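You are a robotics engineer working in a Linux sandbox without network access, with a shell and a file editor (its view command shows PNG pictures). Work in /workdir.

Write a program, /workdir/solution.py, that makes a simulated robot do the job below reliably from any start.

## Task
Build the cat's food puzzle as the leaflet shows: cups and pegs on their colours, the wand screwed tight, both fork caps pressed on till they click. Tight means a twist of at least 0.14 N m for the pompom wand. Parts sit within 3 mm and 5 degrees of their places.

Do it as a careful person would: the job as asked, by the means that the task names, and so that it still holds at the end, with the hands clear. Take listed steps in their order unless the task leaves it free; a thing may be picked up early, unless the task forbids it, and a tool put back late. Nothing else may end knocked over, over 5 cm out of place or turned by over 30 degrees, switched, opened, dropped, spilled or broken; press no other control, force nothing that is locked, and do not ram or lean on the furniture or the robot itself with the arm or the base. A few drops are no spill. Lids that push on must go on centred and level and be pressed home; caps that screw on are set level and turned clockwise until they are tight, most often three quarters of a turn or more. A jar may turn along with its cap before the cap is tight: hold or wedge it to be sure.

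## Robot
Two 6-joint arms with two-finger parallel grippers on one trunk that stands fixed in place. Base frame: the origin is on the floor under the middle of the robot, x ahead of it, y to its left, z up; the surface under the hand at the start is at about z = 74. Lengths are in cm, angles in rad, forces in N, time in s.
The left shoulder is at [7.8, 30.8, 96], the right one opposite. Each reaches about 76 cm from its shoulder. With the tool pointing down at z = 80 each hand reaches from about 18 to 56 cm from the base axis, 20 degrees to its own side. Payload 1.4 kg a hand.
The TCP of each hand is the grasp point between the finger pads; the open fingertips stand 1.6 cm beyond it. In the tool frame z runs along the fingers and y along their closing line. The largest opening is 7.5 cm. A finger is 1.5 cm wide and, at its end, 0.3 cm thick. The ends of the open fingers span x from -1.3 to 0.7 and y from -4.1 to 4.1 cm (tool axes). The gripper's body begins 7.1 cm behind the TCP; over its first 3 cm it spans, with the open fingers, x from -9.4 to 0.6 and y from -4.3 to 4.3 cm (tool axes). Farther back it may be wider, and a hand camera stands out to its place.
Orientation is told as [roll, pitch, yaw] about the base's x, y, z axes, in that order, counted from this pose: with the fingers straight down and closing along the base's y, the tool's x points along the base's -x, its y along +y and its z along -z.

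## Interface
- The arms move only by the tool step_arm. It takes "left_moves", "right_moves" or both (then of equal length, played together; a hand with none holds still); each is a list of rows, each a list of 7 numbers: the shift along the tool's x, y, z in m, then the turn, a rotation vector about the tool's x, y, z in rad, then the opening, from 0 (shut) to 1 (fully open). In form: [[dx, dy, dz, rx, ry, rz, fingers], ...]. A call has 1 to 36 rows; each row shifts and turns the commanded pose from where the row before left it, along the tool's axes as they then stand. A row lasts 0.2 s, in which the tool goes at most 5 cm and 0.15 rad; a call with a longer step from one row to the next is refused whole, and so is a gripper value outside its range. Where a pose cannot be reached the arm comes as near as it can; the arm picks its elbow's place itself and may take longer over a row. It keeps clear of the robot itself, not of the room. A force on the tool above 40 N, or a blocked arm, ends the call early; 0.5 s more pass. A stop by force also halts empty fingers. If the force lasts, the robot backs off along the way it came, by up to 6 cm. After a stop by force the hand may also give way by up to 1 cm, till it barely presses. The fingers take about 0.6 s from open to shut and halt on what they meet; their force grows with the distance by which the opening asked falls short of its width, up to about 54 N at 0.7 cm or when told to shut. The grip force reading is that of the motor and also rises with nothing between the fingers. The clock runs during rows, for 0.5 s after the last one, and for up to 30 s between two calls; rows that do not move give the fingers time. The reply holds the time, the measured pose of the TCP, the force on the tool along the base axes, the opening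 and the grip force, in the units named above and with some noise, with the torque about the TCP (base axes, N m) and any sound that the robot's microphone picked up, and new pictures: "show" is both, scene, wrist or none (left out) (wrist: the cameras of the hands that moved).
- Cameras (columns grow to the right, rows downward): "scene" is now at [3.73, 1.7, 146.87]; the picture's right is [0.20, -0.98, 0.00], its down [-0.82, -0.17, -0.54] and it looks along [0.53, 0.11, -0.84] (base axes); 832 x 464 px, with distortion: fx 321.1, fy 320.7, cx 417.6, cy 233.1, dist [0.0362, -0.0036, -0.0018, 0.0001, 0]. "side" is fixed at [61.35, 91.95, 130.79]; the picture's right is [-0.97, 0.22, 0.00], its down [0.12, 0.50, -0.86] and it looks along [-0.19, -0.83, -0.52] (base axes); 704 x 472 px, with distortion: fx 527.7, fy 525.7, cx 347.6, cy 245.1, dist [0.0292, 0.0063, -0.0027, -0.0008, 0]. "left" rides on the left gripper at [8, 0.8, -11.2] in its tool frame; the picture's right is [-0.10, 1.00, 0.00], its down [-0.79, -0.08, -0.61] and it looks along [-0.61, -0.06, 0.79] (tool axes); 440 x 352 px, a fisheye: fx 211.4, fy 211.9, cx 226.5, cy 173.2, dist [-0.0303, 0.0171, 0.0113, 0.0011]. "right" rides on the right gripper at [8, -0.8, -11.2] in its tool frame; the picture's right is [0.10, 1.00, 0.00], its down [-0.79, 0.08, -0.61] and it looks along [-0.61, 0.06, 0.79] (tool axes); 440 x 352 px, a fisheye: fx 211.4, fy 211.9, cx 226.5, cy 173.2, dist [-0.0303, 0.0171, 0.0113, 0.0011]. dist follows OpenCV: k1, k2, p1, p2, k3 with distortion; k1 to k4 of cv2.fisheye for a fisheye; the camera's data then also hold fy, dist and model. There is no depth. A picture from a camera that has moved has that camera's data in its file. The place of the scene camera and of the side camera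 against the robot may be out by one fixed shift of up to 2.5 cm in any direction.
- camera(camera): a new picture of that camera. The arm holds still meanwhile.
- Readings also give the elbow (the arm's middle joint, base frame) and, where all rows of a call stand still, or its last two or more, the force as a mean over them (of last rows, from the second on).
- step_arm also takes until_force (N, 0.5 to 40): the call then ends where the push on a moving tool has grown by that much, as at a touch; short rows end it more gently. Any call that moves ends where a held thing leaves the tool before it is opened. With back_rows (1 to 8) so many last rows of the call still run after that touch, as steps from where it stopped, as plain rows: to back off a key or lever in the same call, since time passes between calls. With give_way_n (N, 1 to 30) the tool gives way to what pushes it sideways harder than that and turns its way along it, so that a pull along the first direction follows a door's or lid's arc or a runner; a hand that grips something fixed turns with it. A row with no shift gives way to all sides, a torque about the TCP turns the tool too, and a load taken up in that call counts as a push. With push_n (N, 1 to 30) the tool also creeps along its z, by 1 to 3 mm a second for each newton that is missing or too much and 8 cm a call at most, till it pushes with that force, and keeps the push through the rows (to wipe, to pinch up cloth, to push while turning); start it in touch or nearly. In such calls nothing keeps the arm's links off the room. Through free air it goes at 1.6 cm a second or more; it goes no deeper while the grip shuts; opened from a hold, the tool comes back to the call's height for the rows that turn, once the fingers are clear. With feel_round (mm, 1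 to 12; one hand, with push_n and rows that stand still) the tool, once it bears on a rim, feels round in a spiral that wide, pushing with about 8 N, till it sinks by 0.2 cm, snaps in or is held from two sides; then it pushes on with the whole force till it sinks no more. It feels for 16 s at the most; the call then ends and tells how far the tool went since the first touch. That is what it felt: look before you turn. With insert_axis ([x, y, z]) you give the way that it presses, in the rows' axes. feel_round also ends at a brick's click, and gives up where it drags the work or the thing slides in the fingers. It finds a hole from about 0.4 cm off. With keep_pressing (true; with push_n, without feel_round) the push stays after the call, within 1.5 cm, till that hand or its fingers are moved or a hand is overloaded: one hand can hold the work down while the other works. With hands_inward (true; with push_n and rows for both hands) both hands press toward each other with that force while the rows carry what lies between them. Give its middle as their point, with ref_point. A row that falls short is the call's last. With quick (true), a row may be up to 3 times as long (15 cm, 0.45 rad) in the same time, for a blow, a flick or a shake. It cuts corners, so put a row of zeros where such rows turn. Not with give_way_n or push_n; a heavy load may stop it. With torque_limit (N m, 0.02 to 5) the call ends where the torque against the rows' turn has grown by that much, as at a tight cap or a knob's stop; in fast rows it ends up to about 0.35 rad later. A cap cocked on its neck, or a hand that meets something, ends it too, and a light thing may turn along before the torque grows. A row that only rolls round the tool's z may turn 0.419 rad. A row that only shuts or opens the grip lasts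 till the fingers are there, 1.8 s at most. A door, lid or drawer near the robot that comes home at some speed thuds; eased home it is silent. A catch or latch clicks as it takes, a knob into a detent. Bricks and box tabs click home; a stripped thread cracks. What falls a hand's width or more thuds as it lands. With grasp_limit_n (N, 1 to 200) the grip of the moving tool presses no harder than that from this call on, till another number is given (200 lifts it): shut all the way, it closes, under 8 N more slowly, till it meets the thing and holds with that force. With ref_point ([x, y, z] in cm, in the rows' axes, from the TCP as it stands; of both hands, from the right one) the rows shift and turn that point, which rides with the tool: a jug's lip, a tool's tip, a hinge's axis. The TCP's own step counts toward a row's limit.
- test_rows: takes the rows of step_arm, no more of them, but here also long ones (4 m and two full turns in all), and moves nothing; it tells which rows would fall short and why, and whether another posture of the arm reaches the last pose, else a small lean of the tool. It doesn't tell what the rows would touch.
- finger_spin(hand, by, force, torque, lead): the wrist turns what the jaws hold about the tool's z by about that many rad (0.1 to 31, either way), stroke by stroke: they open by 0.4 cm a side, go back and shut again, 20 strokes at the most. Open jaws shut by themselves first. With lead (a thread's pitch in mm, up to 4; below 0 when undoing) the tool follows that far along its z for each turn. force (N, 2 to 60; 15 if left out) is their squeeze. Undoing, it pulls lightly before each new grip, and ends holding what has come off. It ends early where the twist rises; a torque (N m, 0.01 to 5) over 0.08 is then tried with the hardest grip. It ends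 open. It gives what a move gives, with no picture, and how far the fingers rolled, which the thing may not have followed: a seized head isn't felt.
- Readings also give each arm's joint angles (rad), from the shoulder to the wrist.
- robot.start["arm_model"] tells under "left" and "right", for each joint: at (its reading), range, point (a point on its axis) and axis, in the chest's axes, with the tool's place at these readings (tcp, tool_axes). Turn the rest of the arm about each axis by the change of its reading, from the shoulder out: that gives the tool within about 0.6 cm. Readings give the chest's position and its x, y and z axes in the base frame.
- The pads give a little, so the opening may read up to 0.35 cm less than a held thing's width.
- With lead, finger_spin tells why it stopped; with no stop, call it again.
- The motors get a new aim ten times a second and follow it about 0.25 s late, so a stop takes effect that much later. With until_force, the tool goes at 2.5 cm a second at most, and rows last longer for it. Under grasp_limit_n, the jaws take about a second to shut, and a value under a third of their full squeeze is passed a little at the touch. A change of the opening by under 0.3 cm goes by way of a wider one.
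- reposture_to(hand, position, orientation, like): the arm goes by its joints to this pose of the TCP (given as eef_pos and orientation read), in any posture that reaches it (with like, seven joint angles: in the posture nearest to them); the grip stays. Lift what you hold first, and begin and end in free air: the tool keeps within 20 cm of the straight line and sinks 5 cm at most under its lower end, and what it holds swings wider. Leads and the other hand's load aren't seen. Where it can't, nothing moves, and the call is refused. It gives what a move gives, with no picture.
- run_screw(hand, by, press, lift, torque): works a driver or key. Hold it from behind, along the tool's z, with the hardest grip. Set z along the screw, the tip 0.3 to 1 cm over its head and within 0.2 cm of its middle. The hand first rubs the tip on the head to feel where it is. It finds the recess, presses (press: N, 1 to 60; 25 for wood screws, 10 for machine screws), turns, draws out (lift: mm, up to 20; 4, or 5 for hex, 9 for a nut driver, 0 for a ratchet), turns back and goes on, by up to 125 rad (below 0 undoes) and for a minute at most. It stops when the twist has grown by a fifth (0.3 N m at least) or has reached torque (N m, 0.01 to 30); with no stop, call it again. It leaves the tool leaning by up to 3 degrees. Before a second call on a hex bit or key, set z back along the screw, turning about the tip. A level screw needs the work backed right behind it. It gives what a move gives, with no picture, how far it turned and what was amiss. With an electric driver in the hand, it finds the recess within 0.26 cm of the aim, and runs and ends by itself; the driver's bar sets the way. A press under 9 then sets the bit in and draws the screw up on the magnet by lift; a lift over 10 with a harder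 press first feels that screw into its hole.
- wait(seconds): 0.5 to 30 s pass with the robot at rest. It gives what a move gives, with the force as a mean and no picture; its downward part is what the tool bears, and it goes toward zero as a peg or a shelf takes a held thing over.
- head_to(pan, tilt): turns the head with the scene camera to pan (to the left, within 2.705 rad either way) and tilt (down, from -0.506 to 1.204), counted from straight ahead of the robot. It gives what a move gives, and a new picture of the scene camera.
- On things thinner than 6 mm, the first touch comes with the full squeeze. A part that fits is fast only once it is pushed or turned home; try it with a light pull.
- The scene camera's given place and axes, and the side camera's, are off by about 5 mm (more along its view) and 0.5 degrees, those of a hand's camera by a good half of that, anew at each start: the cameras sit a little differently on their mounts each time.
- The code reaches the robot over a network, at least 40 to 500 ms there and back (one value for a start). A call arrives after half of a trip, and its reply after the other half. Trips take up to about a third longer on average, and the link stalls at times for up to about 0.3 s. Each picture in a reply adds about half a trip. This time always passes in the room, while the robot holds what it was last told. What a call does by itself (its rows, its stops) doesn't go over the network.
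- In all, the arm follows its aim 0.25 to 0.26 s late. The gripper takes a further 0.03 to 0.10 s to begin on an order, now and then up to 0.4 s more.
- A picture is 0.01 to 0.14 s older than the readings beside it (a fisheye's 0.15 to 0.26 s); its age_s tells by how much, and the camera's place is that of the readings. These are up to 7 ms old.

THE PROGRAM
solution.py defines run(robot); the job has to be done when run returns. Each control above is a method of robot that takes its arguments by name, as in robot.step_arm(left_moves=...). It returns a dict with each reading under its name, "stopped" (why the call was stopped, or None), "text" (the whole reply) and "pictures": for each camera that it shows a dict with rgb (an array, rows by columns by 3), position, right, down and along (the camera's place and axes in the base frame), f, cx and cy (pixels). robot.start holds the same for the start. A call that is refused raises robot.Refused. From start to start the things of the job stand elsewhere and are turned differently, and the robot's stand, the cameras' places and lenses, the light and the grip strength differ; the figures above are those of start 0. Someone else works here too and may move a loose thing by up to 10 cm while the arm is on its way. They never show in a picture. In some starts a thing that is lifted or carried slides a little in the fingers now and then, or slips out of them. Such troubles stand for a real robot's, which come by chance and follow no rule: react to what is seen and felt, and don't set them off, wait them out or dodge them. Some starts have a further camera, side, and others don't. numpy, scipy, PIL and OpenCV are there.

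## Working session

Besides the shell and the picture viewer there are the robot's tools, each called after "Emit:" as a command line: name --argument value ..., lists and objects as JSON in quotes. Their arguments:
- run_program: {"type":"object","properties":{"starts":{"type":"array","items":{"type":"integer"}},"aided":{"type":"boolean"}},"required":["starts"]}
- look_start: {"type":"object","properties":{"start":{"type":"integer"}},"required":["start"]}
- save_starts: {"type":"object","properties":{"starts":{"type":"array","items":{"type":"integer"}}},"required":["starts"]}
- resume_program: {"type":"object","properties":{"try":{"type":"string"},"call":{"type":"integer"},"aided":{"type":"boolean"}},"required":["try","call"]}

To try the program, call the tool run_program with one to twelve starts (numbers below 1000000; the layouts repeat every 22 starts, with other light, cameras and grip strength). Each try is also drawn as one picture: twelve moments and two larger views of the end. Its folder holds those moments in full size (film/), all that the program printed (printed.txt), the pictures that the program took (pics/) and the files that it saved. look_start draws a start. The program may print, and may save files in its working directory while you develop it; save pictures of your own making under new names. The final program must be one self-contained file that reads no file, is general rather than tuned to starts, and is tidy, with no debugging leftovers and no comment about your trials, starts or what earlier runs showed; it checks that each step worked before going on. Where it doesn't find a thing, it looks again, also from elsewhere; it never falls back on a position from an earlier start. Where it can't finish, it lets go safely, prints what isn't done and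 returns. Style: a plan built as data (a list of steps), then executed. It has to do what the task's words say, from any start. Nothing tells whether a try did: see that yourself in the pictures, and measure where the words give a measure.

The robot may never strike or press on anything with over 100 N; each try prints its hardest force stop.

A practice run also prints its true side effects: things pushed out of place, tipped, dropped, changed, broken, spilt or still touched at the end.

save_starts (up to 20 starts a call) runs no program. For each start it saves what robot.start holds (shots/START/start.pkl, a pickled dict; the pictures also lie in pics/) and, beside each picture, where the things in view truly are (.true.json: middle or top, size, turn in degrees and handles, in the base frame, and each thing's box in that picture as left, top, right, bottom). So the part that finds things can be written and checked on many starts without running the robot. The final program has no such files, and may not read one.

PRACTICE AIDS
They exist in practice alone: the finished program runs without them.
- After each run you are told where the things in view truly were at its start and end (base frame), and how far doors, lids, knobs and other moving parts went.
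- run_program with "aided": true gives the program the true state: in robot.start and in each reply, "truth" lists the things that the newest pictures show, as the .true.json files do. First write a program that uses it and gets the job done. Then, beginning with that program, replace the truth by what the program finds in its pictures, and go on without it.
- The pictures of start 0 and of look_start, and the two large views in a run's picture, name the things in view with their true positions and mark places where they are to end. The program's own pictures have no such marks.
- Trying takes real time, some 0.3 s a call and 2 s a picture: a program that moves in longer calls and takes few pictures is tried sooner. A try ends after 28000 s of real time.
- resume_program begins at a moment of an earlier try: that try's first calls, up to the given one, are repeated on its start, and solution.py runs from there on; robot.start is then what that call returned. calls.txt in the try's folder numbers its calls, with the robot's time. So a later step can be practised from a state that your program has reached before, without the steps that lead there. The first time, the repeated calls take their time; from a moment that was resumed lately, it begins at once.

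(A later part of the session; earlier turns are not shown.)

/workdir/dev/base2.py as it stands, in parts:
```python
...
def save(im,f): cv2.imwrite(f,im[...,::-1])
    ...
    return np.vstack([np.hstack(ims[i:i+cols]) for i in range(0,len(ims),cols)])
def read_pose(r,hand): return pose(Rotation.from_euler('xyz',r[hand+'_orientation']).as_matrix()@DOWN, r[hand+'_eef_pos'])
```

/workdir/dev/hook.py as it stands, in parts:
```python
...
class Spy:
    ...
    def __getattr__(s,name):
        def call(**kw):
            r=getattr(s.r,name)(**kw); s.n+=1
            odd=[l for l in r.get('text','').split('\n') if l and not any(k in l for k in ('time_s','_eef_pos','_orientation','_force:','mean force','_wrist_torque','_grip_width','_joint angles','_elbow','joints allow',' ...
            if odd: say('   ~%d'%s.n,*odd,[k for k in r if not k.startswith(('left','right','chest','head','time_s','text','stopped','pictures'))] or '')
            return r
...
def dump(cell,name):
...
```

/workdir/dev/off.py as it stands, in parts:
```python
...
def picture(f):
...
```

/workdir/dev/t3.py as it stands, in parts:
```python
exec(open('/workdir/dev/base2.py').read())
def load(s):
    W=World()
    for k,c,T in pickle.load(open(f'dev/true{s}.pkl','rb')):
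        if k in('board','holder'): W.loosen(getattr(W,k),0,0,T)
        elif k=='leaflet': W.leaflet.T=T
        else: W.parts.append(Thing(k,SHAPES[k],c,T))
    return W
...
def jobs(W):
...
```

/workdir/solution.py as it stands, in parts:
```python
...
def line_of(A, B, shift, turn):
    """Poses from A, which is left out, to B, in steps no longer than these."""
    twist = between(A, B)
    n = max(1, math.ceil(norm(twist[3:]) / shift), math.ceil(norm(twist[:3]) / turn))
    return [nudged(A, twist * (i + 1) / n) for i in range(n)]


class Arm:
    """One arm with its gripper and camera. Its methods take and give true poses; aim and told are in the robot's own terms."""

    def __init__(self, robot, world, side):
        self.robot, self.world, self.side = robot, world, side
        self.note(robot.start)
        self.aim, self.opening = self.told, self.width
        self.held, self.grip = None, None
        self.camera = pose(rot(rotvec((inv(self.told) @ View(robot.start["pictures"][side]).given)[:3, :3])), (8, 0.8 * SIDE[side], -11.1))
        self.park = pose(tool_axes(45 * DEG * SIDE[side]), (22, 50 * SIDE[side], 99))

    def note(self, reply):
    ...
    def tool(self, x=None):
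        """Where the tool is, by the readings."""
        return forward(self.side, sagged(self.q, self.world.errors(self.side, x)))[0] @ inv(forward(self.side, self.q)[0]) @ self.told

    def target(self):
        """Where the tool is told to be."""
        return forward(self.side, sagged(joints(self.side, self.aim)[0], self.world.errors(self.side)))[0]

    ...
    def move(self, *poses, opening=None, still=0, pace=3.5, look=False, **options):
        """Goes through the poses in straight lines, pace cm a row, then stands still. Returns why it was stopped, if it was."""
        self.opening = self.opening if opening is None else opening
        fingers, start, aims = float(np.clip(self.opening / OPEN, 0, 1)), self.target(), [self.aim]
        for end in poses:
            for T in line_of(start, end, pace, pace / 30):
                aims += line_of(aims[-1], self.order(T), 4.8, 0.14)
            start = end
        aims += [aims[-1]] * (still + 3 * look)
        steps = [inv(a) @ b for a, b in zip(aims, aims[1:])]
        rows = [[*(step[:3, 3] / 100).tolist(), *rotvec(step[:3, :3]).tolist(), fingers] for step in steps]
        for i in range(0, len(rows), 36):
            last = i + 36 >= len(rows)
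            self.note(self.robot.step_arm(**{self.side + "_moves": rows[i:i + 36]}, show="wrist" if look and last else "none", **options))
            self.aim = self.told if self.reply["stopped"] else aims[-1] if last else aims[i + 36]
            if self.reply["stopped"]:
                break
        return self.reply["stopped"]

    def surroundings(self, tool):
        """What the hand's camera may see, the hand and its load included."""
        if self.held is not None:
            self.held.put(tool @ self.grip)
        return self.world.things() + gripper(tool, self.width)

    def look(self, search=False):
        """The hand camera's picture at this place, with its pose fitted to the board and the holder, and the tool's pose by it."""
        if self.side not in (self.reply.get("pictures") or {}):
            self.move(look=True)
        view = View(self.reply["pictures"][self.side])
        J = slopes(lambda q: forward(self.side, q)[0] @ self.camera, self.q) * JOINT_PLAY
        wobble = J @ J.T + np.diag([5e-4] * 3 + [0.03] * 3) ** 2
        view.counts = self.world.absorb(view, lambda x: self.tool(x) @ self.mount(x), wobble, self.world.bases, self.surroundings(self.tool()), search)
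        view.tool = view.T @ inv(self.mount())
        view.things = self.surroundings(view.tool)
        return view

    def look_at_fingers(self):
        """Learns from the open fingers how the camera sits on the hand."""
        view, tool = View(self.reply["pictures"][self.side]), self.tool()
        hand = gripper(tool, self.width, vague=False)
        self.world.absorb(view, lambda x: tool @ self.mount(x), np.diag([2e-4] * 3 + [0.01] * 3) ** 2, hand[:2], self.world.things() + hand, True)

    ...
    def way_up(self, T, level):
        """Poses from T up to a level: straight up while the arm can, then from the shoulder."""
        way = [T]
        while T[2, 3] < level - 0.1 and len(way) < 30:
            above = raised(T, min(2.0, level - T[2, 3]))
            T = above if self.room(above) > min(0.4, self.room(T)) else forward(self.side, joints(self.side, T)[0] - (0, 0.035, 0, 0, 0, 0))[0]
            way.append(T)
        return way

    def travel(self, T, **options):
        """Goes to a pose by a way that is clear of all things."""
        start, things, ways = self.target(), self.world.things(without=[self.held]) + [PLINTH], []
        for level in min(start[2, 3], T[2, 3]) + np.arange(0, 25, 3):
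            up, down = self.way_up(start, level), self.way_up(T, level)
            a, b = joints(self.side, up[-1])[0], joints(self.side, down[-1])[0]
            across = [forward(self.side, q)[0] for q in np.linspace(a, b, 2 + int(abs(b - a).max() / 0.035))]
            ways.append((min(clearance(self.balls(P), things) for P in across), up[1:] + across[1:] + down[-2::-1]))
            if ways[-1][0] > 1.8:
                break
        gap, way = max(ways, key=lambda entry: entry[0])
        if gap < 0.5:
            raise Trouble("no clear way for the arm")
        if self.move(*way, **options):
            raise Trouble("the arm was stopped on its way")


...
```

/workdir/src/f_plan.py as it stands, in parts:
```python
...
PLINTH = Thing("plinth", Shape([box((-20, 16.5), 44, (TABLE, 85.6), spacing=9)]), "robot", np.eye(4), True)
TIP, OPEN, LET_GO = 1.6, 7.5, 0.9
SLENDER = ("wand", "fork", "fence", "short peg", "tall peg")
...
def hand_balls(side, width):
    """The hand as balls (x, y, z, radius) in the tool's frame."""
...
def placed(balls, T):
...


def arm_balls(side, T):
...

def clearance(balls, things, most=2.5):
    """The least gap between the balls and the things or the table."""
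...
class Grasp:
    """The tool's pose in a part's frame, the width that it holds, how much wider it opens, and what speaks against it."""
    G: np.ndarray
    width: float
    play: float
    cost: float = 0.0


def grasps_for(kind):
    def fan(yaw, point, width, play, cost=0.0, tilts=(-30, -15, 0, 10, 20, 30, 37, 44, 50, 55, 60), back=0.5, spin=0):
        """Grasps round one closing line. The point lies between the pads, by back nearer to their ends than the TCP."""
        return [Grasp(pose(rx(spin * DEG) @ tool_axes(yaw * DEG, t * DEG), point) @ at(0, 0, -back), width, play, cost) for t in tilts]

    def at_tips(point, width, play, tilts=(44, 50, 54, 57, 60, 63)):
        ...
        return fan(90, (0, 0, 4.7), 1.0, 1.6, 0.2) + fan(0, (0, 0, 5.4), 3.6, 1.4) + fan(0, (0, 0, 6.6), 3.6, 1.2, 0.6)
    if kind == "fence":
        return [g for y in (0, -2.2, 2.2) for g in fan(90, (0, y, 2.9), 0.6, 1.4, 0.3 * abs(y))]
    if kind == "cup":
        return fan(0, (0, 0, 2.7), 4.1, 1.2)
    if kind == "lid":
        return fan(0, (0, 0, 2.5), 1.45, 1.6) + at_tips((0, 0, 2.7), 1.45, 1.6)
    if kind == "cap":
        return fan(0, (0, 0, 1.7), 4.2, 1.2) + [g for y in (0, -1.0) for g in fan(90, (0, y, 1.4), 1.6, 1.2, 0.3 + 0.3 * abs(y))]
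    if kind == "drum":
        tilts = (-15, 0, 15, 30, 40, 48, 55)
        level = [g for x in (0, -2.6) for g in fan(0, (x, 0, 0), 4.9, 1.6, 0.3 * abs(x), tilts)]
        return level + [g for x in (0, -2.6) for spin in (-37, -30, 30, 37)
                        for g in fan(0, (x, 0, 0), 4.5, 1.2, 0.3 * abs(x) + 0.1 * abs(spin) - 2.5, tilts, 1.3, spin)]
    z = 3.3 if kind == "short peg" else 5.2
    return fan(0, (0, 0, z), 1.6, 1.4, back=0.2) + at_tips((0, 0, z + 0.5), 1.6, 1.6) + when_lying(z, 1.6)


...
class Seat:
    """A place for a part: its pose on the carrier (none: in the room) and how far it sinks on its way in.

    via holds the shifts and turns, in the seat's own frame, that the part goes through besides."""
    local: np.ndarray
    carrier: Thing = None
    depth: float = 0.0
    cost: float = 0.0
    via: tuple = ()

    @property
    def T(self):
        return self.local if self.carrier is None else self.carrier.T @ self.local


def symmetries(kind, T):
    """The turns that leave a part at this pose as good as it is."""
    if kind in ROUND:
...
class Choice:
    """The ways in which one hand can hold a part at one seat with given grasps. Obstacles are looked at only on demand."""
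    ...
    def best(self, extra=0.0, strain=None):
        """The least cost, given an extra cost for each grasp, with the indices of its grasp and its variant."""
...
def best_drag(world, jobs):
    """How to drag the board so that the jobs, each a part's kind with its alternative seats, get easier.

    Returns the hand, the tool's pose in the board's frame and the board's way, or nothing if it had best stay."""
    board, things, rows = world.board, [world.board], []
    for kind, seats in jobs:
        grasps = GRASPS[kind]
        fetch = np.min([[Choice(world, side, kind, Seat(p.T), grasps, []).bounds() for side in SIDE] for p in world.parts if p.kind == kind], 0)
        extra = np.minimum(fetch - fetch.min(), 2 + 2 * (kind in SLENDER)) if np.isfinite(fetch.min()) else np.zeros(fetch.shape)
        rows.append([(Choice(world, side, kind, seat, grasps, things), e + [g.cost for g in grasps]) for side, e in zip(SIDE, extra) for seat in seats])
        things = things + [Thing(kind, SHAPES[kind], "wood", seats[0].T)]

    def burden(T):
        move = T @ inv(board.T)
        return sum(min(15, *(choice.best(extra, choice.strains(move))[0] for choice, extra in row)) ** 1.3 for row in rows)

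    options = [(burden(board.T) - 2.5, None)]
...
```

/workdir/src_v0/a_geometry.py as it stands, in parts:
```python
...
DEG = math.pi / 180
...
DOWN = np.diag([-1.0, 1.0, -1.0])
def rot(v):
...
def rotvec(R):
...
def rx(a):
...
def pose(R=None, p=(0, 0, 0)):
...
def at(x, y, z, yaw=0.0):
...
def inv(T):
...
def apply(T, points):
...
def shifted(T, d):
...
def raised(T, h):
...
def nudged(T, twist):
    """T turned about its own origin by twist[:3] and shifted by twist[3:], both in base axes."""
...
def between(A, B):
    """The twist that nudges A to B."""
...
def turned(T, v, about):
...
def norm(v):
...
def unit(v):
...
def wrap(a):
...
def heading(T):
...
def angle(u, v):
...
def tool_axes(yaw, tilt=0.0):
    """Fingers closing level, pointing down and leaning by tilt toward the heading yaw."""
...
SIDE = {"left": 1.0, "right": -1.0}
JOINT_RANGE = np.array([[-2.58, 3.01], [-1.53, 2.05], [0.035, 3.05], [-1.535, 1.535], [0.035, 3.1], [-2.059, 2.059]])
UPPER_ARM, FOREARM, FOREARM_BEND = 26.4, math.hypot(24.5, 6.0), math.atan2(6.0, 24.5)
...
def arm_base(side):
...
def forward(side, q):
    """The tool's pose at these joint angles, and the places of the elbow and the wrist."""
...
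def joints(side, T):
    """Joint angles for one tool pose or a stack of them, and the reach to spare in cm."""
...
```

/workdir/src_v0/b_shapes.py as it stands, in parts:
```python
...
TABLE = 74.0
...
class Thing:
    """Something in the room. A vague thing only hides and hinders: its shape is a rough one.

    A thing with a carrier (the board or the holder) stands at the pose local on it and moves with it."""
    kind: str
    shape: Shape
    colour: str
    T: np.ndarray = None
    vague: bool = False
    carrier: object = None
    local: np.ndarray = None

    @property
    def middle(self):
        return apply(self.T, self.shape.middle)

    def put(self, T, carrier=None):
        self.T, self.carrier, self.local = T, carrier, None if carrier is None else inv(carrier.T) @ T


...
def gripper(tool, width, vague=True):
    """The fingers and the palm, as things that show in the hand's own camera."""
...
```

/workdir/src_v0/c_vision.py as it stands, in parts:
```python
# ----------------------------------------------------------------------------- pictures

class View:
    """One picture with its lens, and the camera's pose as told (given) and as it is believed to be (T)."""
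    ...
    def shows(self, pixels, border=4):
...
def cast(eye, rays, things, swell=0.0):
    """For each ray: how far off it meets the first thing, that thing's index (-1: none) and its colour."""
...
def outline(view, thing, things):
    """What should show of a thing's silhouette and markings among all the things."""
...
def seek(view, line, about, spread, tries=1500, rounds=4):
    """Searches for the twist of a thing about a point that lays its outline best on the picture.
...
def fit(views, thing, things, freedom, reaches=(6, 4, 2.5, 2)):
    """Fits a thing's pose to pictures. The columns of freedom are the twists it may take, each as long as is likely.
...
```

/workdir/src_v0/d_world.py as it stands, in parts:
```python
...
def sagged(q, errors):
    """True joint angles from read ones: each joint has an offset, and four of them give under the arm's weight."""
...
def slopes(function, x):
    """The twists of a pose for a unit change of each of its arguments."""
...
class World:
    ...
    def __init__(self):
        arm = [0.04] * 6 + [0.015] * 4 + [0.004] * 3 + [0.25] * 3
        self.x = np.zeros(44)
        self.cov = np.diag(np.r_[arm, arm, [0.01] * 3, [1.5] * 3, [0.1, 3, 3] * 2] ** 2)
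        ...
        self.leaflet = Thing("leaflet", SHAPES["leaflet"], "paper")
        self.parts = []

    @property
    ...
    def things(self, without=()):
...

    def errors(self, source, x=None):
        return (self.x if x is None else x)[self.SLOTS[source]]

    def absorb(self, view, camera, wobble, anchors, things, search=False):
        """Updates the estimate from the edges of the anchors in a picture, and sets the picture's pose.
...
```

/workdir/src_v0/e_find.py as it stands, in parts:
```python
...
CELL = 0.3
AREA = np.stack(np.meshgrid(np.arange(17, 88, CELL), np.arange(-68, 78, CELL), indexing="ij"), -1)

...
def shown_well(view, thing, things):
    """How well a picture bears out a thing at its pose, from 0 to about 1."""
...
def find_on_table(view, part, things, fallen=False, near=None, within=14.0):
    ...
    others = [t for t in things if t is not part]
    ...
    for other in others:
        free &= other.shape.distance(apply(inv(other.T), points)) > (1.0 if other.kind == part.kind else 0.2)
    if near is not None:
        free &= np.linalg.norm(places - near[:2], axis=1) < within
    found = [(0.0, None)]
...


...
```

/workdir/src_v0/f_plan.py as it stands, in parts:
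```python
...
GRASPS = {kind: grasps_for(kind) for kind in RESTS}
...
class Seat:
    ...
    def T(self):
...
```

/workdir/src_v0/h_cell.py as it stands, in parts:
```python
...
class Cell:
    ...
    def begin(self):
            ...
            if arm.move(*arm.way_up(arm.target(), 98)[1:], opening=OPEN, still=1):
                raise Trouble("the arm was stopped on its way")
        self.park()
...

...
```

```bash
cd /workdir && cat > dev/t4.py <<'EOF'
exec(open('/workdir/dev/t3.py').read().split("if __name__")[0])
for s in (13,16,18):
    W=load(s); J=jobs(W); done=[]
    for k,seats in J[:5]:
        p=min([p for p in W.parts if p.kind==k and p not in done],key=lambda p:norm(p.T[:3,3]-seats[0].T[:3,3])); p.T=seats[0].T; done.append(p)
    for seat in J[5][1]:
        for side in SIDE:
            c=Choice(W,side,'cap',seat,GRASPS['cap'][:11],W.things()); print(s,side,c.best()); 
            for v in (0,1):
                print('   strain',c.strain[:,v].round(1),'\n   hind',c.hindrance[:,v].round(1))
            if s==13 and side=='left':
                for g in (2,3):
                  for v in (0,1):
                    tool=c.tools[g,v]; hand=np.vstack([placed(hand_balls(side,5.1),tool),arm_balls(side,tool)]); print([(t.kind,round(clearance(hand,[t]),1),[round(clearance(placed(placed(hand_balls(side,4.2),tool),M),[t]),1) for M in c.via]) for t in c.things if clearance(hand,[t])<1.5])
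EOF
python3 dev/t4.py
```

```text
13 left (np.float64(inf), np.int64(0), np.int64(0))
   strain [inf inf inf inf inf inf inf inf inf inf inf] 
   hind [nan nan nan nan nan nan nan nan nan nan nan]
   strain [inf inf inf 0.3 0.1 0.2 0.3 0.4 0.5 0.6 0.7] 
   hind [nan nan nan inf inf inf inf inf inf inf inf]
[('wand', np.float64(-0.9), [np.float64(-1.3), np.float64(-1.2)]), ('fork', np.float64(0.7), [np.float64(0.8), np.float64(0.5)]), ('drum', np.float64(0.9), [np.float64(1.2), np.float64(0.9)])]
[('fork', np.float64(0.7), [np.float64(0.8), np.float64(0.5)]), ('drum', np.float64(0.9), [np.float64(1.2), np.float64(0.9)])]
[('wand', np.float64(-0.6), [np.float64(-1.1), np.float64(-1.1)]), ('fork', np.float64(0.7), [np.float64(0.8), np.float64(0.4)]), ('drum', np.float64(0.8), [np.float64(1.3), np.float64(1.1)])]
[('wand', np.float64(1.4), [np.float64(-0.0), np.float64(0.0)]), ('fork', np.float64(0.7), [np.float64(0.7), np.float64(0.4)]), ('drum', np.float64(0.9), [np.float64(1.1), np.float64(0.9)])]
13 right (np.float64(0.9085168906036547), np.int64(2), np.int64(1))
   strain [0.6 0.3 0.3 0.3 0.4 0.6 1.  1.8 3.8 inf inf] 
   hind [inf inf inf inf inf inf nan nan nan nan nan]
   strain [0.4 0.3 0.2 0.3 0.4 0.7 1.1 2.5 inf inf inf] 
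   hind [0.7 0.7 0.7 inf inf inf nan nan nan nan nan]
13 left (np.float64(0.9580100001349403), np.int64(3), np.int64(1))
   strain [inf inf inf inf inf inf inf inf inf inf inf] 
   hind [nan nan nan nan nan nan nan nan nan nan nan]
   strain [inf inf inf 0.3 0.1 0.2 0.3 0.4 0.5 0.6 0.7] 
   hind [nan nan nan 0.7 1.6 inf inf inf inf inf inf]
[('wand', np.float64(-0.9), [np.float64(0.6), np.float64(0.3)]), ('fork', np.float64(0.7), [np.float64(0.8), np.float64(0.5)]), ('drum', np.float64(0.9), [np.float64(1.2), np.float64(0.9)])]
[('fork', np.float64(0.7), [np.float64(0.8), np.float64(0.5)]), ('drum', np.float64(0.9), [np.float64(1.2), np.float64(0.9)])]
[('wand', np.float64(-0.6), [np.float64(0.9), np.float64(0.5)]), ('fork', np.float64(0.7), [np.float64(0.8), np.float64(0.4)]), ('drum', np.float64(0.8), [np.float64(1.3), np.float64(1.1)])]
[('wand', np.float64(1.4), [np.float64(1.1), np.float64(0.9)]), ('fork', np.float64(0.7), [np.float64(0.7), np.float64(0.4)]), ('drum', np.float64(0.9), [np.float64(1.1), np.float64(0.9)])]
13 right (np.float64(0.887453607332631), np.int64(2), np.int64(1))
   strain [0.4 0.3 0.3 0.3 0.4 0.6 1.  1.8 3.8 inf inf] 
   hind [inf inf inf inf 1.5 0.7 nan nan nan nan nan]
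   strain [0.4 0.3 0.2 0.3 0.4 0.6 1.  2.4 inf inf inf] 
   hind [0.7 0.7 0.7 0.7 1.6 inf nan nan nan nan nan]
16 left (np.float64(1.0847745775563826), np.int64(7), np.int64(0))
   strain [inf inf inf inf 0.7 0.2 0.3 0.4 0.5 0.6 0.7] 
   hind [nan nan nan nan inf inf 1.2 0.7 0.7 0.7 0.7]
   strain [inf inf inf inf inf inf inf inf inf inf inf] 
   hind [nan nan nan nan nan nan nan nan nan nan nan]
16 right (np.float64(1.4108691719239943), np.int64(9), np.int64(0))
   strain [inf inf inf inf inf inf inf 2.4 0.9 0.7 0.8] 
   hind [nan nan nan nan nan nan nan nan 0.7 0.7 0.7]
   strain [inf inf inf inf inf inf inf inf inf inf inf] 
   hind [nan nan nan nan nan nan nan nan nan nan nan]
16 left (np.float64(0.8998854642365374), np.int64(5), np.int64(0))
   strain [inf inf inf 1.4 0.2 0.2 0.3 0.4 0.5 0.6 0.7] 
   hind [nan nan nan nan 1.5 0.7 0.7 0.7 0.7 0.7 0.7]
   strain [inf inf inf inf inf inf inf inf inf inf inf] 
   hind [nan nan nan nan nan nan nan nan nan nan nan]
16 right (np.float64(1.8332233860065674), np.int64(10), np.int64(0))
   strain [inf inf inf inf inf inf inf inf inf 2.4 1.2] 
   hind [nan nan nan nan nan nan nan nan nan nan 0.7]
   strain [inf inf inf inf inf inf inf inf inf inf inf] 
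   hind [nan nan nan nan nan nan nan nan nan nan nan]
18 left (np.float64(inf), np.int64(0), np.int64(0))
   strain [1.3 1.7 3.3 inf inf inf inf inf inf inf inf] 
   hind [inf inf inf nan nan nan nan nan nan nan nan]
   strain [inf inf inf inf 1.  0.4 0.4 0.5 0.6 0.8 0.9] 
   hind [nan nan nan nan inf inf inf inf inf inf inf]
18 right (np.float64(1.5345623770785664), np.int64(10), np.int64(0))
   strain [inf inf inf inf inf inf inf 3.1 1.3 0.9 0.9] 
   hind [nan nan nan nan nan nan nan nan 0.7 0.7 0.7]
   strain [inf inf inf inf inf inf inf inf inf inf inf] 
   hind [nan nan nan nan nan nan nan nan nan nan nan]
18 left (np.float64(2.5664756992714146), np.int64(4), np.int64(1))
   strain [1.3 1.7 3.3 inf inf inf inf inf inf inf inf] 
   hind [inf inf nan nan nan nan nan nan nan nan nan]
   strain [inf inf inf inf 1.  0.4 0.4 0.5 0.6 0.8 0.9] 
   hind [nan nan nan nan 1.6 inf inf inf inf inf inf]
18 right (np.float64(1.22814680409703), np.int64(7), np.int64(0))
   strain [inf inf inf inf inf 1.5 0.6 0.5 0.6 0.7 0.8] 
   hind [nan nan nan nan nan nan 0.7 0.7 0.7 0.7 0.7]
   strain [inf inf inf inf inf inf inf inf inf inf inf] 
   hind [nan nan nan nan nan nan nan nan nan nan nan]
```

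```bash
cd /workdir && cat > dev/t4.py <<'EOF'
exec(open('/workdir/dev/t3.py').read().split("if __name__")[0])
for s in range(22):
    W=load(s); print(s,['(%.0f,%.0f d%.1f rel%.0f)'%(p.T[0,3],p.T[1,3],math.hypot(p.T[0,3]-6,p.T[1,3]-30),math.degrees(wrap(2*(heading(p.T)-math.atan2(p.T[1,3]-30,p.T[0,3]-6)))/2)) for p in W.parts if p.kind=='cap'])
EOF
python3 dev/t4.py; python3 - <<'EOF'
from PIL import Image
W=Image.new('RGB',(1500,900))
for i,s in enumerate((18,13,16,4)):
    im=Image.open(f'/workdir/shots/{s}/pics/000_scene.png').crop((170,80,670,380)).resize((750,450),Image.BICUBIC); W.paste(im,(i%2*750,i//2*450))
W.save('/workdir/v/a.png')
EOF
```

```text
0 ['(62,29 d56.2 rel13)', '(45,27 d39.4 rel53)']
1 ['(40,31 d34.0 rel7)', '(33,16 d30.4 rel-37)']
2 ['(58,38 d52.5 rel51)', '(50,70 d59.2 rel73)']
3 ['(27,42 d24.4 rel65)', '(53,28 d47.1 rel76)']
4 ['(58,47 d54.3 rel-18)', '(54,53 d52.9 rel-84)']
5 ['(39,54 d41.1 rel15)', '(53,59 d55.6 rel-69)']
6 ['(52,61 d54.9 rel41)', '(42,56 d44.1 rel43)']
7 ['(64,32 d58.0 rel76)', '(42,19 d37.9 rel22)']
8 ['(45,10 d43.8 rel23)', '(58,9 d56.2 rel-28)']
9 ['(54,48 d51.4 rel42)', '(58,38 d52.7 rel77)']
10 ['(59,55 d58.4 rel11)', '(55,43 d50.6 rel-67)']
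11 ['(28,33 d22.2 rel8)', '(41,22 d35.8 rel-16)']
12 ['(68,47 d64.4 rel-54)', '(55,58 d56.4 rel-13)']
13 ['(52,37 d46.2 rel69)', '(78,77 d86.4 rel70)']
14 ['(70,46 d66.5 rel-66)', '(39,60 d44.2 rel75)']
15 ['(53,34 d47.6 rel64)', '(55,58 d56.4 rel-13)']
16 ['(73,57 d72.4 rel-37)', '(68,33 d62.6 rel-48)']
17 ['(50,29 d43.7 rel-85)', '(59,50 d56.5 rel-47)']
18 ['(44,45 d40.8 rel-23)', '(88,-63 d124.4 rel48)']
19 ['(27,23 d22.0 rel-89)', '(58,17 d53.1 rel-39)']
20 ['(47,38 d42.0 rel-18)', '(32,55 d36.0 rel-29)']
21 ['(39,38 d33.7 rel8)', '(35,47 d34.1 rel-17)']
```

View /workdir/v/a.png

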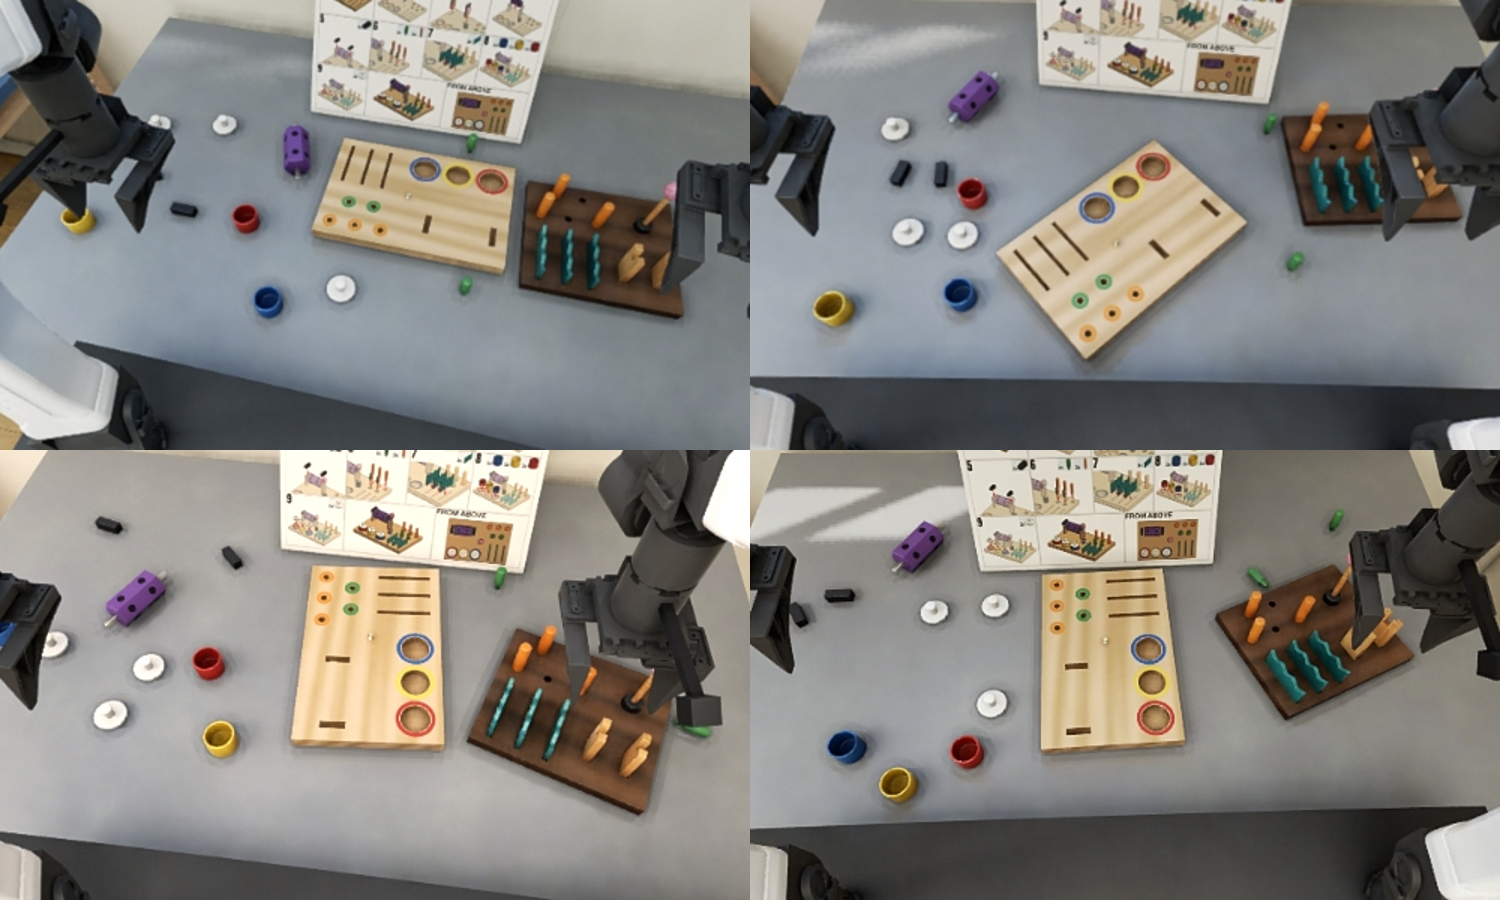

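```bash
cd /workdir && python3 - <<'EOF'
import pickle,numpy as np
exec(open('/workdir/dev/base2.py').read())
for s,T in ((13,at(51.5,42.5,74,1.4)),(18,at(48,53,74,1.0))):
    L=pickle.load(open(f'dev/true{s}.pkl','rb')); i=[i for i,(k,c,_) in enumerate(L) if k=='cap'][1]; L[i]=('cap','black',T); pickle.dump(L,open(f'dev/true{s}.pkl','wb'))
s=open('src/f_plan.py').read()
s=s.replace('''    """The tool's pose in a part's frame, the width that it holds, how much wider it opens, and what speaks against it."""
    G: np.ndarray
    width: float
    play: float
    cost: float = 0.0
''','''    """The tool's pose in a part's frame, the width that it holds, how much wider it opens, and what speaks against it.

    across is the part's direction that the shutting fingers bring into line with theirs."""
    G: np.ndarray
    width: float
    play: float
    cost: float = 0.0
    across: np.ndarray = None
''')
s=s.replace('''back=0.5, spin=0):
        """Grasps round one closing line. The point lies between the pads, by back nearer to their ends than the TCP."""
        return [Grasp(pose(rx(spin * DEG) @ tool_axes(yaw * DEG, t * DEG), point) @ at(0, 0, -back), width, play, cost) for t in tilts]
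''','''back=0.5, spin=0, skew=0):
        """Grasps round one closing line. The point lies between the pads, by back nearer to their ends than the TCP."""
        across = rx(np.clip(spin, -30, 30) * DEG) @ tool_axes(yaw * DEG)[:, 1]
        return [Grasp(pose(rx(spin * DEG) @ tool_axes((yaw + skew) * DEG, t * DEG), point) @ at(0, 0, -back), width, play, cost, across)
                for t in tilts]
''')
s=s.replace('''        return fan(0, (0, 0, 1.7), 4.2, 1.2) + [g for y in (0, -1.0) for g in fan(90, (0, y, 1.4), 1.6, 1.2, 0.3 + 0.3 * abs(y))]
''','''        askew = [g for skew in (-25, 0, 25) for g in fan(90, (0, -1.1, 1.1), 1.6, 2.4, 2.0, (44, 50, 54), 1.0, skew=skew)]
        return fan(0, (0, 0, 1.7), 4.2, 1.2) + fan(90, (0, 0, 1.4), 1.6, 1.4, 0.3) + askew
''')
s=s.replace("extra = np.minimum(fetch - fetch.min(), 2 + 2 * (kind in SLENDER))","extra = np.minimum(fetch - fetch.min(), 4.0 if kind in (\"fence\", \"wand\") else 1.0)")
s=s.replace('''    via holds the shifts and turns, in the seat's own frame, that the part goes through besides."""''','''    via holds the shifts and turns, in the seat's own frame, that the part goes through besides; it comes in at the first."""''')
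s=s.replace('''        return self.local if self.carrier is None else self.carrier.T @ self.local
''','''        return self.local if self.carrier is None else self.carrier.T @ self.local

    def entry(self, turn):
        return self.T @ self.via[0] @ turn if self.via else raised(self.T @ turn, self.depth + 0.35)
''')
open('src/f_plan.py','w').write(s)
s=open('src/b_shapes.py').read()
s=s.replace('''    carrier: object = None
    local: np.ndarray = None
''','''    carrier: object = None
    local: np.ndarray = None
    fitted: bool = False
''')
open('src/b_shapes.py','w').write(s)
s=open('src/e_find.py').read()
s=s.replace("np.arange(17, 88, CELL), np.arange(-68, 78, CELL)","np.arange(17, 86, CELL), np.arange(-64, 76, CELL)")
s=s.replace('''    if near is not None:
        free &=''','''    free &= np.hypot(places[:, 0] - 6, abs(places[:, 1]) - 30) < 82
    if near is not None:
        free &=''')
open('src/e_find.py','w').write(s)
EOF
cat > src/g_arm.py <<'EOF'
# ----------------------------------------------------------------------------- arms

JOINT_PLAY = np.array([0.12, 0.05, 0.05, 0.06, 0.08, 0.08]) * DEG
SQUEEZE = {"cup": 28, "lid": 30, "drum": 35, "wand": 42}
FULL_SQUEEZE = 200


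class Trouble(Exception):
    """A move did not go as it should."""


def line_of(A, B, shift, turn):
    """Poses from A, which is left out, to B, in steps no longer than these."""
    twist = between(A, B)
    n = max(1, math.ceil(norm(twist[3:]) / shift), math.ceil(norm(twist[:3]) / turn))
    return [nudged(A, twist * (i + 1) / n) for i in range(n)]


class Arm:
    """One arm with its gripper and camera. Its methods take and give true poses; aim and told are in the robot's own terms.

    held is the part in the fingers, grip its pose in the tool's frame, and taken that pose as it was after the last slide."""

    def __init__(self, robot, world, side):
        self.robot, self.world, self.side = robot, world, side
        self.heard, self.bias, self.adrift = "", np.zeros(6), False
        self.note(robot.start)
        self.aim, self.opening = self.told, self.width
        self.held, self.grip, self.taken = None, None, None
        self.camera = pose(rot(rotvec((inv(self.told) @ View(robot.start["pictures"][side]).given)[:3, :3])), (8, 0.8 * SIDE[side], -11.1))
        self.park = pose(tool_axes(45 * DEG * SIDE[side]), (22, 50 * SIDE[side], 99))

    def note(self, reply):
        self.reply = reply
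        self.told = pose(Rotation.from_euler("xyz", reply[self.side + "_orientation"]).as_matrix() @ DOWN, reply[self.side + "_eef_pos"])
        self.q = np.delete(reply[self.side + "_joint angles"], 2)
        self.width = reply[self.side + "_grip_width"]
        self.force, self.torque = np.array(reply[self.side + "_force"]), np.array(reply[self.side + "_wrist_torque"])
        self.heard += str(reply.get("heard") or "")

    def mount(self, x=None):
        return nudged(self.camera, self.world.errors(self.side, x)[10:])

    def tool(self, x=None):
        """Where the tool is, by the readings."""
        return forward(self.side, sagged(self.q, self.world.errors(self.side, x)))[0] @ inv(forward(self.side, self.q)[0]) @ self.told

    def where(self):
        """Where the tool is, by the readings and the last picture."""
        return nudged(self.tool(), self.bias)

    def load(self):
        return self.where() @ self.grip

    def target(self):
        """Where the tool is told to be."""
        return forward(self.side, sagged(joints(self.side, self.aim)[0], self.world.errors(self.side)))[0]

    def lag(self):
        return (self.target() - self.tool())[:3, 3]

    def order(self, T):
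        q = true = joints(self.side, T)[0]
        for _ in range(3):
            q = q + true - sagged(q, self.world.errors(self.side))
        return forward(self.side, np.clip(q, JOINT_RANGE[:, 0] + (0, 0, FOREARM_BEND, 0, 0, 0), JOINT_RANGE[:, 1]))[0]

    def room(self, T):
        return room(self.side, T, self.world.errors(self.side)[:6])

    def move(self, *poses, opening=None, still=0, pace=3.5, look=False, **options):
        """Goes through the poses in straight lines, pace cm a row, then stands still. Returns why it was stopped, if it was."""
        self.opening = self.opening if opening is None else opening
        fingers, start, aims = float(np.clip(self.opening / OPEN, 0, 1)), self.target(), [self.aim]
        for end in poses:
            for T in line_of(start, end, pace, pace / 30):
                aims += line_of(aims[-1], self.order(T), 4.8, 0.14)
            start = end
        aims += [aims[-1]] * (still + 2 * look)
        steps = [inv(a) @ b for a, b in zip(aims, aims[1:])]
        rows = [[*(step[:3, 3] / 100).tolist(), *rotvec(step[:3, :3]).tolist(), fingers] for step in steps]
        for i in range(0, len(rows), 36):
            last = i + 36 >= len(rows)
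            self.note(self.robot.step_arm(**{self.side + "_moves": rows[i:i + 36]}, show="wrist" if look and last else "none", **options))
            self.aim = aims[-1] if last else aims[i + 36]
            if self.reply["stopped"]:
                self.aim, self.adrift = self.told, True
                break
        if self.held is not None and self.opening == 0 and self.width < 0.25:
            part, self.held = self.held, None
            self.world.lose(part, self.tool() @ self.grip)
            raise Trouble(f"the {part.kind} slipped out of the fingers")
        return self.reply["stopped"]

    def shift(self, d, pace=0.3, **options):
        return self.move(shifted(self.target(), d), pace=pace, **options)

    def settle(self, T, within=0.07):
        """Brings the tool, or the part that it holds, to a pose by the readings: soft joints stop a little short of their aim."""
        frame = np.eye(4) if self.held is None else self.grip
        for _ in range(5):
            miss = between(self.where() @ frame, T)
            if norm(miss[3:5]) < within and abs(miss[5]) < 0.15 and norm(miss[:3]) < 1.0 * DEG:
                break
            aim = nudged(self.target() @ frame, miss * (1.0 if norm(miss[3:]) > 0.5 else 0.85))
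            if norm((aim - T)[:3, 3]) > 1.2 + self.adrift or self.move(aim @ inv(frame), pace=0.8):
                break

    def bear_down(self, lag, over=None):
        """Lowers the held part until the tool trails its aim by lag, all the while steering it over a pose."""
        free = self.lag()[2]
        for _ in range(9):
            spare = lag - (free - self.lag()[2])
            if spare < 0.15 or self.force[2] > 22 * lag:
                break
            aside = np.zeros(2) if over is None else np.clip(0.6 * (over - self.load())[:2, 3], -0.15, 0.15)
            if self.shift(np.r_[aside, -min(spare, 0.75)]):
                break

    def ease(self):
        """Takes the strain off the arm, without moving the tool."""
        self.move(nudged(self.tool(), 0.15 * between(self.tool(), self.target())), pace=1.0)

    def resync(self):
        """After a stop the robot's aim is known only roughly: sets it anew."""
        try:
            self.note(self.robot.reposture_to(hand=self.side, position=self.aim[:3, 3].tolist(), like=list(self.reply[self.side + "_joint angles"]),
                                              orientation=Rotation.from_matrix(self.aim[:3, :3] @ DOWN).as_euler("xyz").tolist()))
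            self.adrift = False
        except self.robot.Refused:
            self.aim = self.told

    def surroundings(self, tool):
        """What the hand's camera may see, the hand and its load included."""
        if self.held is not None:
            self.held.put(tool @ self.grip)
        return self.world.things() + gripper(tool, self.width)

    def look(self, search=False):
        """The hand camera's picture at this place, with its pose fitted to the board and the holder, and the tool's pose by it."""
        if self.side not in (self.reply.get("pictures") or {}):
            self.move(look=True)
        view = View(self.reply["pictures"][self.side])
        J = slopes(lambda q: forward(self.side, q)[0] @ self.camera, self.q) * JOINT_PLAY
        wobble = J @ J.T + np.diag([5e-4] * 3 + [0.03] * 3) ** 2
        view.counts = self.world.absorb(view, lambda x: self.tool(x) @ self.mount(x), wobble, self.world.bases, self.surroundings(self.tool()), search)
        view.tool = view.T @ inv(self.mount())
        view.things = self.surroundings(view.tool)
        self.bias = between(self.tool(), view.tool)
        return view

    def look_at_fingers(self):
        """Learns from the open fingers how the camera sits on the hand."""
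        view, tool = View(self.reply["pictures"][self.side]), self.tool()
        hand = gripper(tool, self.width, vague=False)
        self.world.absorb(view, lambda x: tool @ self.mount(x), np.diag([2e-4] * 3 + [0.01] * 3) ** 2, hand[:2], self.world.things() + hand, True)

    def look_at_load(self, view):
        """Measures how the held part sits in the fingers; it may have slid between the pads. Returns how well it shows."""
        part, R, tcp, found = self.held, view.tool[:3, :3], view.tool[:3, 3], []
        for slid, shift, turn in ((False, 0.12, 0.03), (True, 0.5, 0.2)):
            part.T = view.tool @ self.taken
            spread = block_diag(R * (0.008, turn, 0.008), R * (shift, 0.04, shift))
            if slid:
                twist = spread @ seek(view, outline(view, part, view.things), tcp, spread)[0]
                part.T = shifted(turned(part.T, twist[:3], tcp), twist[3:])
            spread[3:] += np.cross(spread[:3].T, part.T[:3, 3] - tcp).T
            if part.kind == "drum":
                spread = np.c_[spread, np.r_[0.1 * part.T[:3, 0], 0, 0, 0]]
            fit([view], part, view.things, spread, (4, 2.5, 2))
            found.append((shown_well(view, part, view.things) - 0.1 * slid, slid, part.T))
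        score, slid, part.T = max(found, key=lambda entry: entry[0])
        self.grip = inv(view.tool) @ part.T
        if slid:
            self.taken = self.grip
        return score

    def balls(self, T):
        balls = [placed(hand_balls(self.side, round(max(self.opening, self.width), 1)), T), arm_balls(self.side, T)]
        if self.held is not None:
            corners = self.held.shape.corners[::1 + len(self.held.shape.corners) // 50]
            balls.append(np.c_[apply(T @ self.grip, corners), np.full(len(corners), 0.3)])
        return np.vstack(balls)

    def obstacles(self):
        return self.world.things(without=[self.held]) + [PLINTH]

    def way_up(self, T, level):
        """Poses from T up to a level: straight up while the arm can, then from the shoulder."""
        way = [T]
        while T[2, 3] < level - 0.1 and len(way) < 30:
            above = raised(T, min(2.0, level - T[2, 3]))
            T = above if self.room(above) > min(0.2, self.room(T)) else forward(self.side, joints(self.side, T)[0] - (0, 0.035, 0, 0, 0, 0))[0]
            way.append(T)
        return way

    def rise(self, h, **options):
        return self.move(*self.way_up(self.target(), self.target()[2, 3] + h)[1:], **{"pace": 1.0, **options})

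    def travel(self, T, **options):
        """Goes to a pose by a way that is clear of all things."""
        things, ways = self.obstacles(), []
        if self.adrift and clearance(self.balls(self.target()), things) > 0.7:
            self.resync()
        start, self.bias = self.target(), np.zeros(6)
        for level in min(start[2, 3], T[2, 3]) + np.arange(0, 31, 3):
            up, down = self.way_up(start, level), self.way_up(T, level)
            a, b = joints(self.side, up[-1])[0], joints(self.side, down[-1])[0]
            across = [forward(self.side, q)[0] for q in np.linspace(a, b, 2 + int(abs(b - a).max() / 0.035))]
            gap = min(clearance(self.balls(P), things) for P in across)
            ways.append((gap, up[1:] + across[1::2][:-1] + down[::-1]))
            if gap > 2.2:
                break
        gap, way = max(ways, key=lambda entry: entry[0])
        if gap < 0.5:
            raise Trouble("there is no clear way for the arm")
        if self.move(*way, **options):
            raise Trouble("the arm was stopped on its way")

    def viewpoint(self, point):
        """A pose from which the camera sees a point well, and its cost."""
        ahead, things, options = math.atan2(*(point - arm_base(self.side))[1::-1]), self.obstacles(), []
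        for high, back, tilt, aside in itertools.product((11, 15, 19, 22), (9, 13, 18), (0, 15, 30), (0, -0.5, 0.5)):
            yaw = ahead + aside
            T = pose(tool_axes(yaw, tilt * DEG), (point[0] - back * math.cos(yaw), point[1] - back * math.sin(yaw), TABLE + high))
            eye = T @ self.camera
            options.append((norm(point - eye[:3, 3]) + 25 * abs(angle(point - eye[:3, 3], eye[:3, 2]) - 0.3) + 4 * abs(aside), T))
        for cost, T in sorted(options, key=lambda entry: entry[0]):
            eye = (T @ self.camera)[:3, 3]
            if self.room(T) > 1.5 and clearance(self.balls(T), things) > 2.2:
                if cast(eye, unit(point - eye)[None], things + gripper(T, self.width), 0.8)[0][0] > norm(point - eye) - 3:
                    return cost, T
        return np.inf, None


EOF
python3 - <<'EOF'
s=open('/workdir/src/d_world.py').read()
s=s.replace('''        self.parts = []
''','''        self.parts, self.last_seen = [], {}
''')
s=s.replace('''    def errors(self, source, x=None):''','''    def lose(self, part, T):
        """Notes that a part is no longer at the pose T, and has to be looked for."""
        self.last_seen[part], part.fitted = T[:3, 3], False
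        part.put(None)

    def errors(self, source, x=None):''')
open('/workdir/src/d_world.py','w').write(s)
EOF
```

```text
(no output)
```

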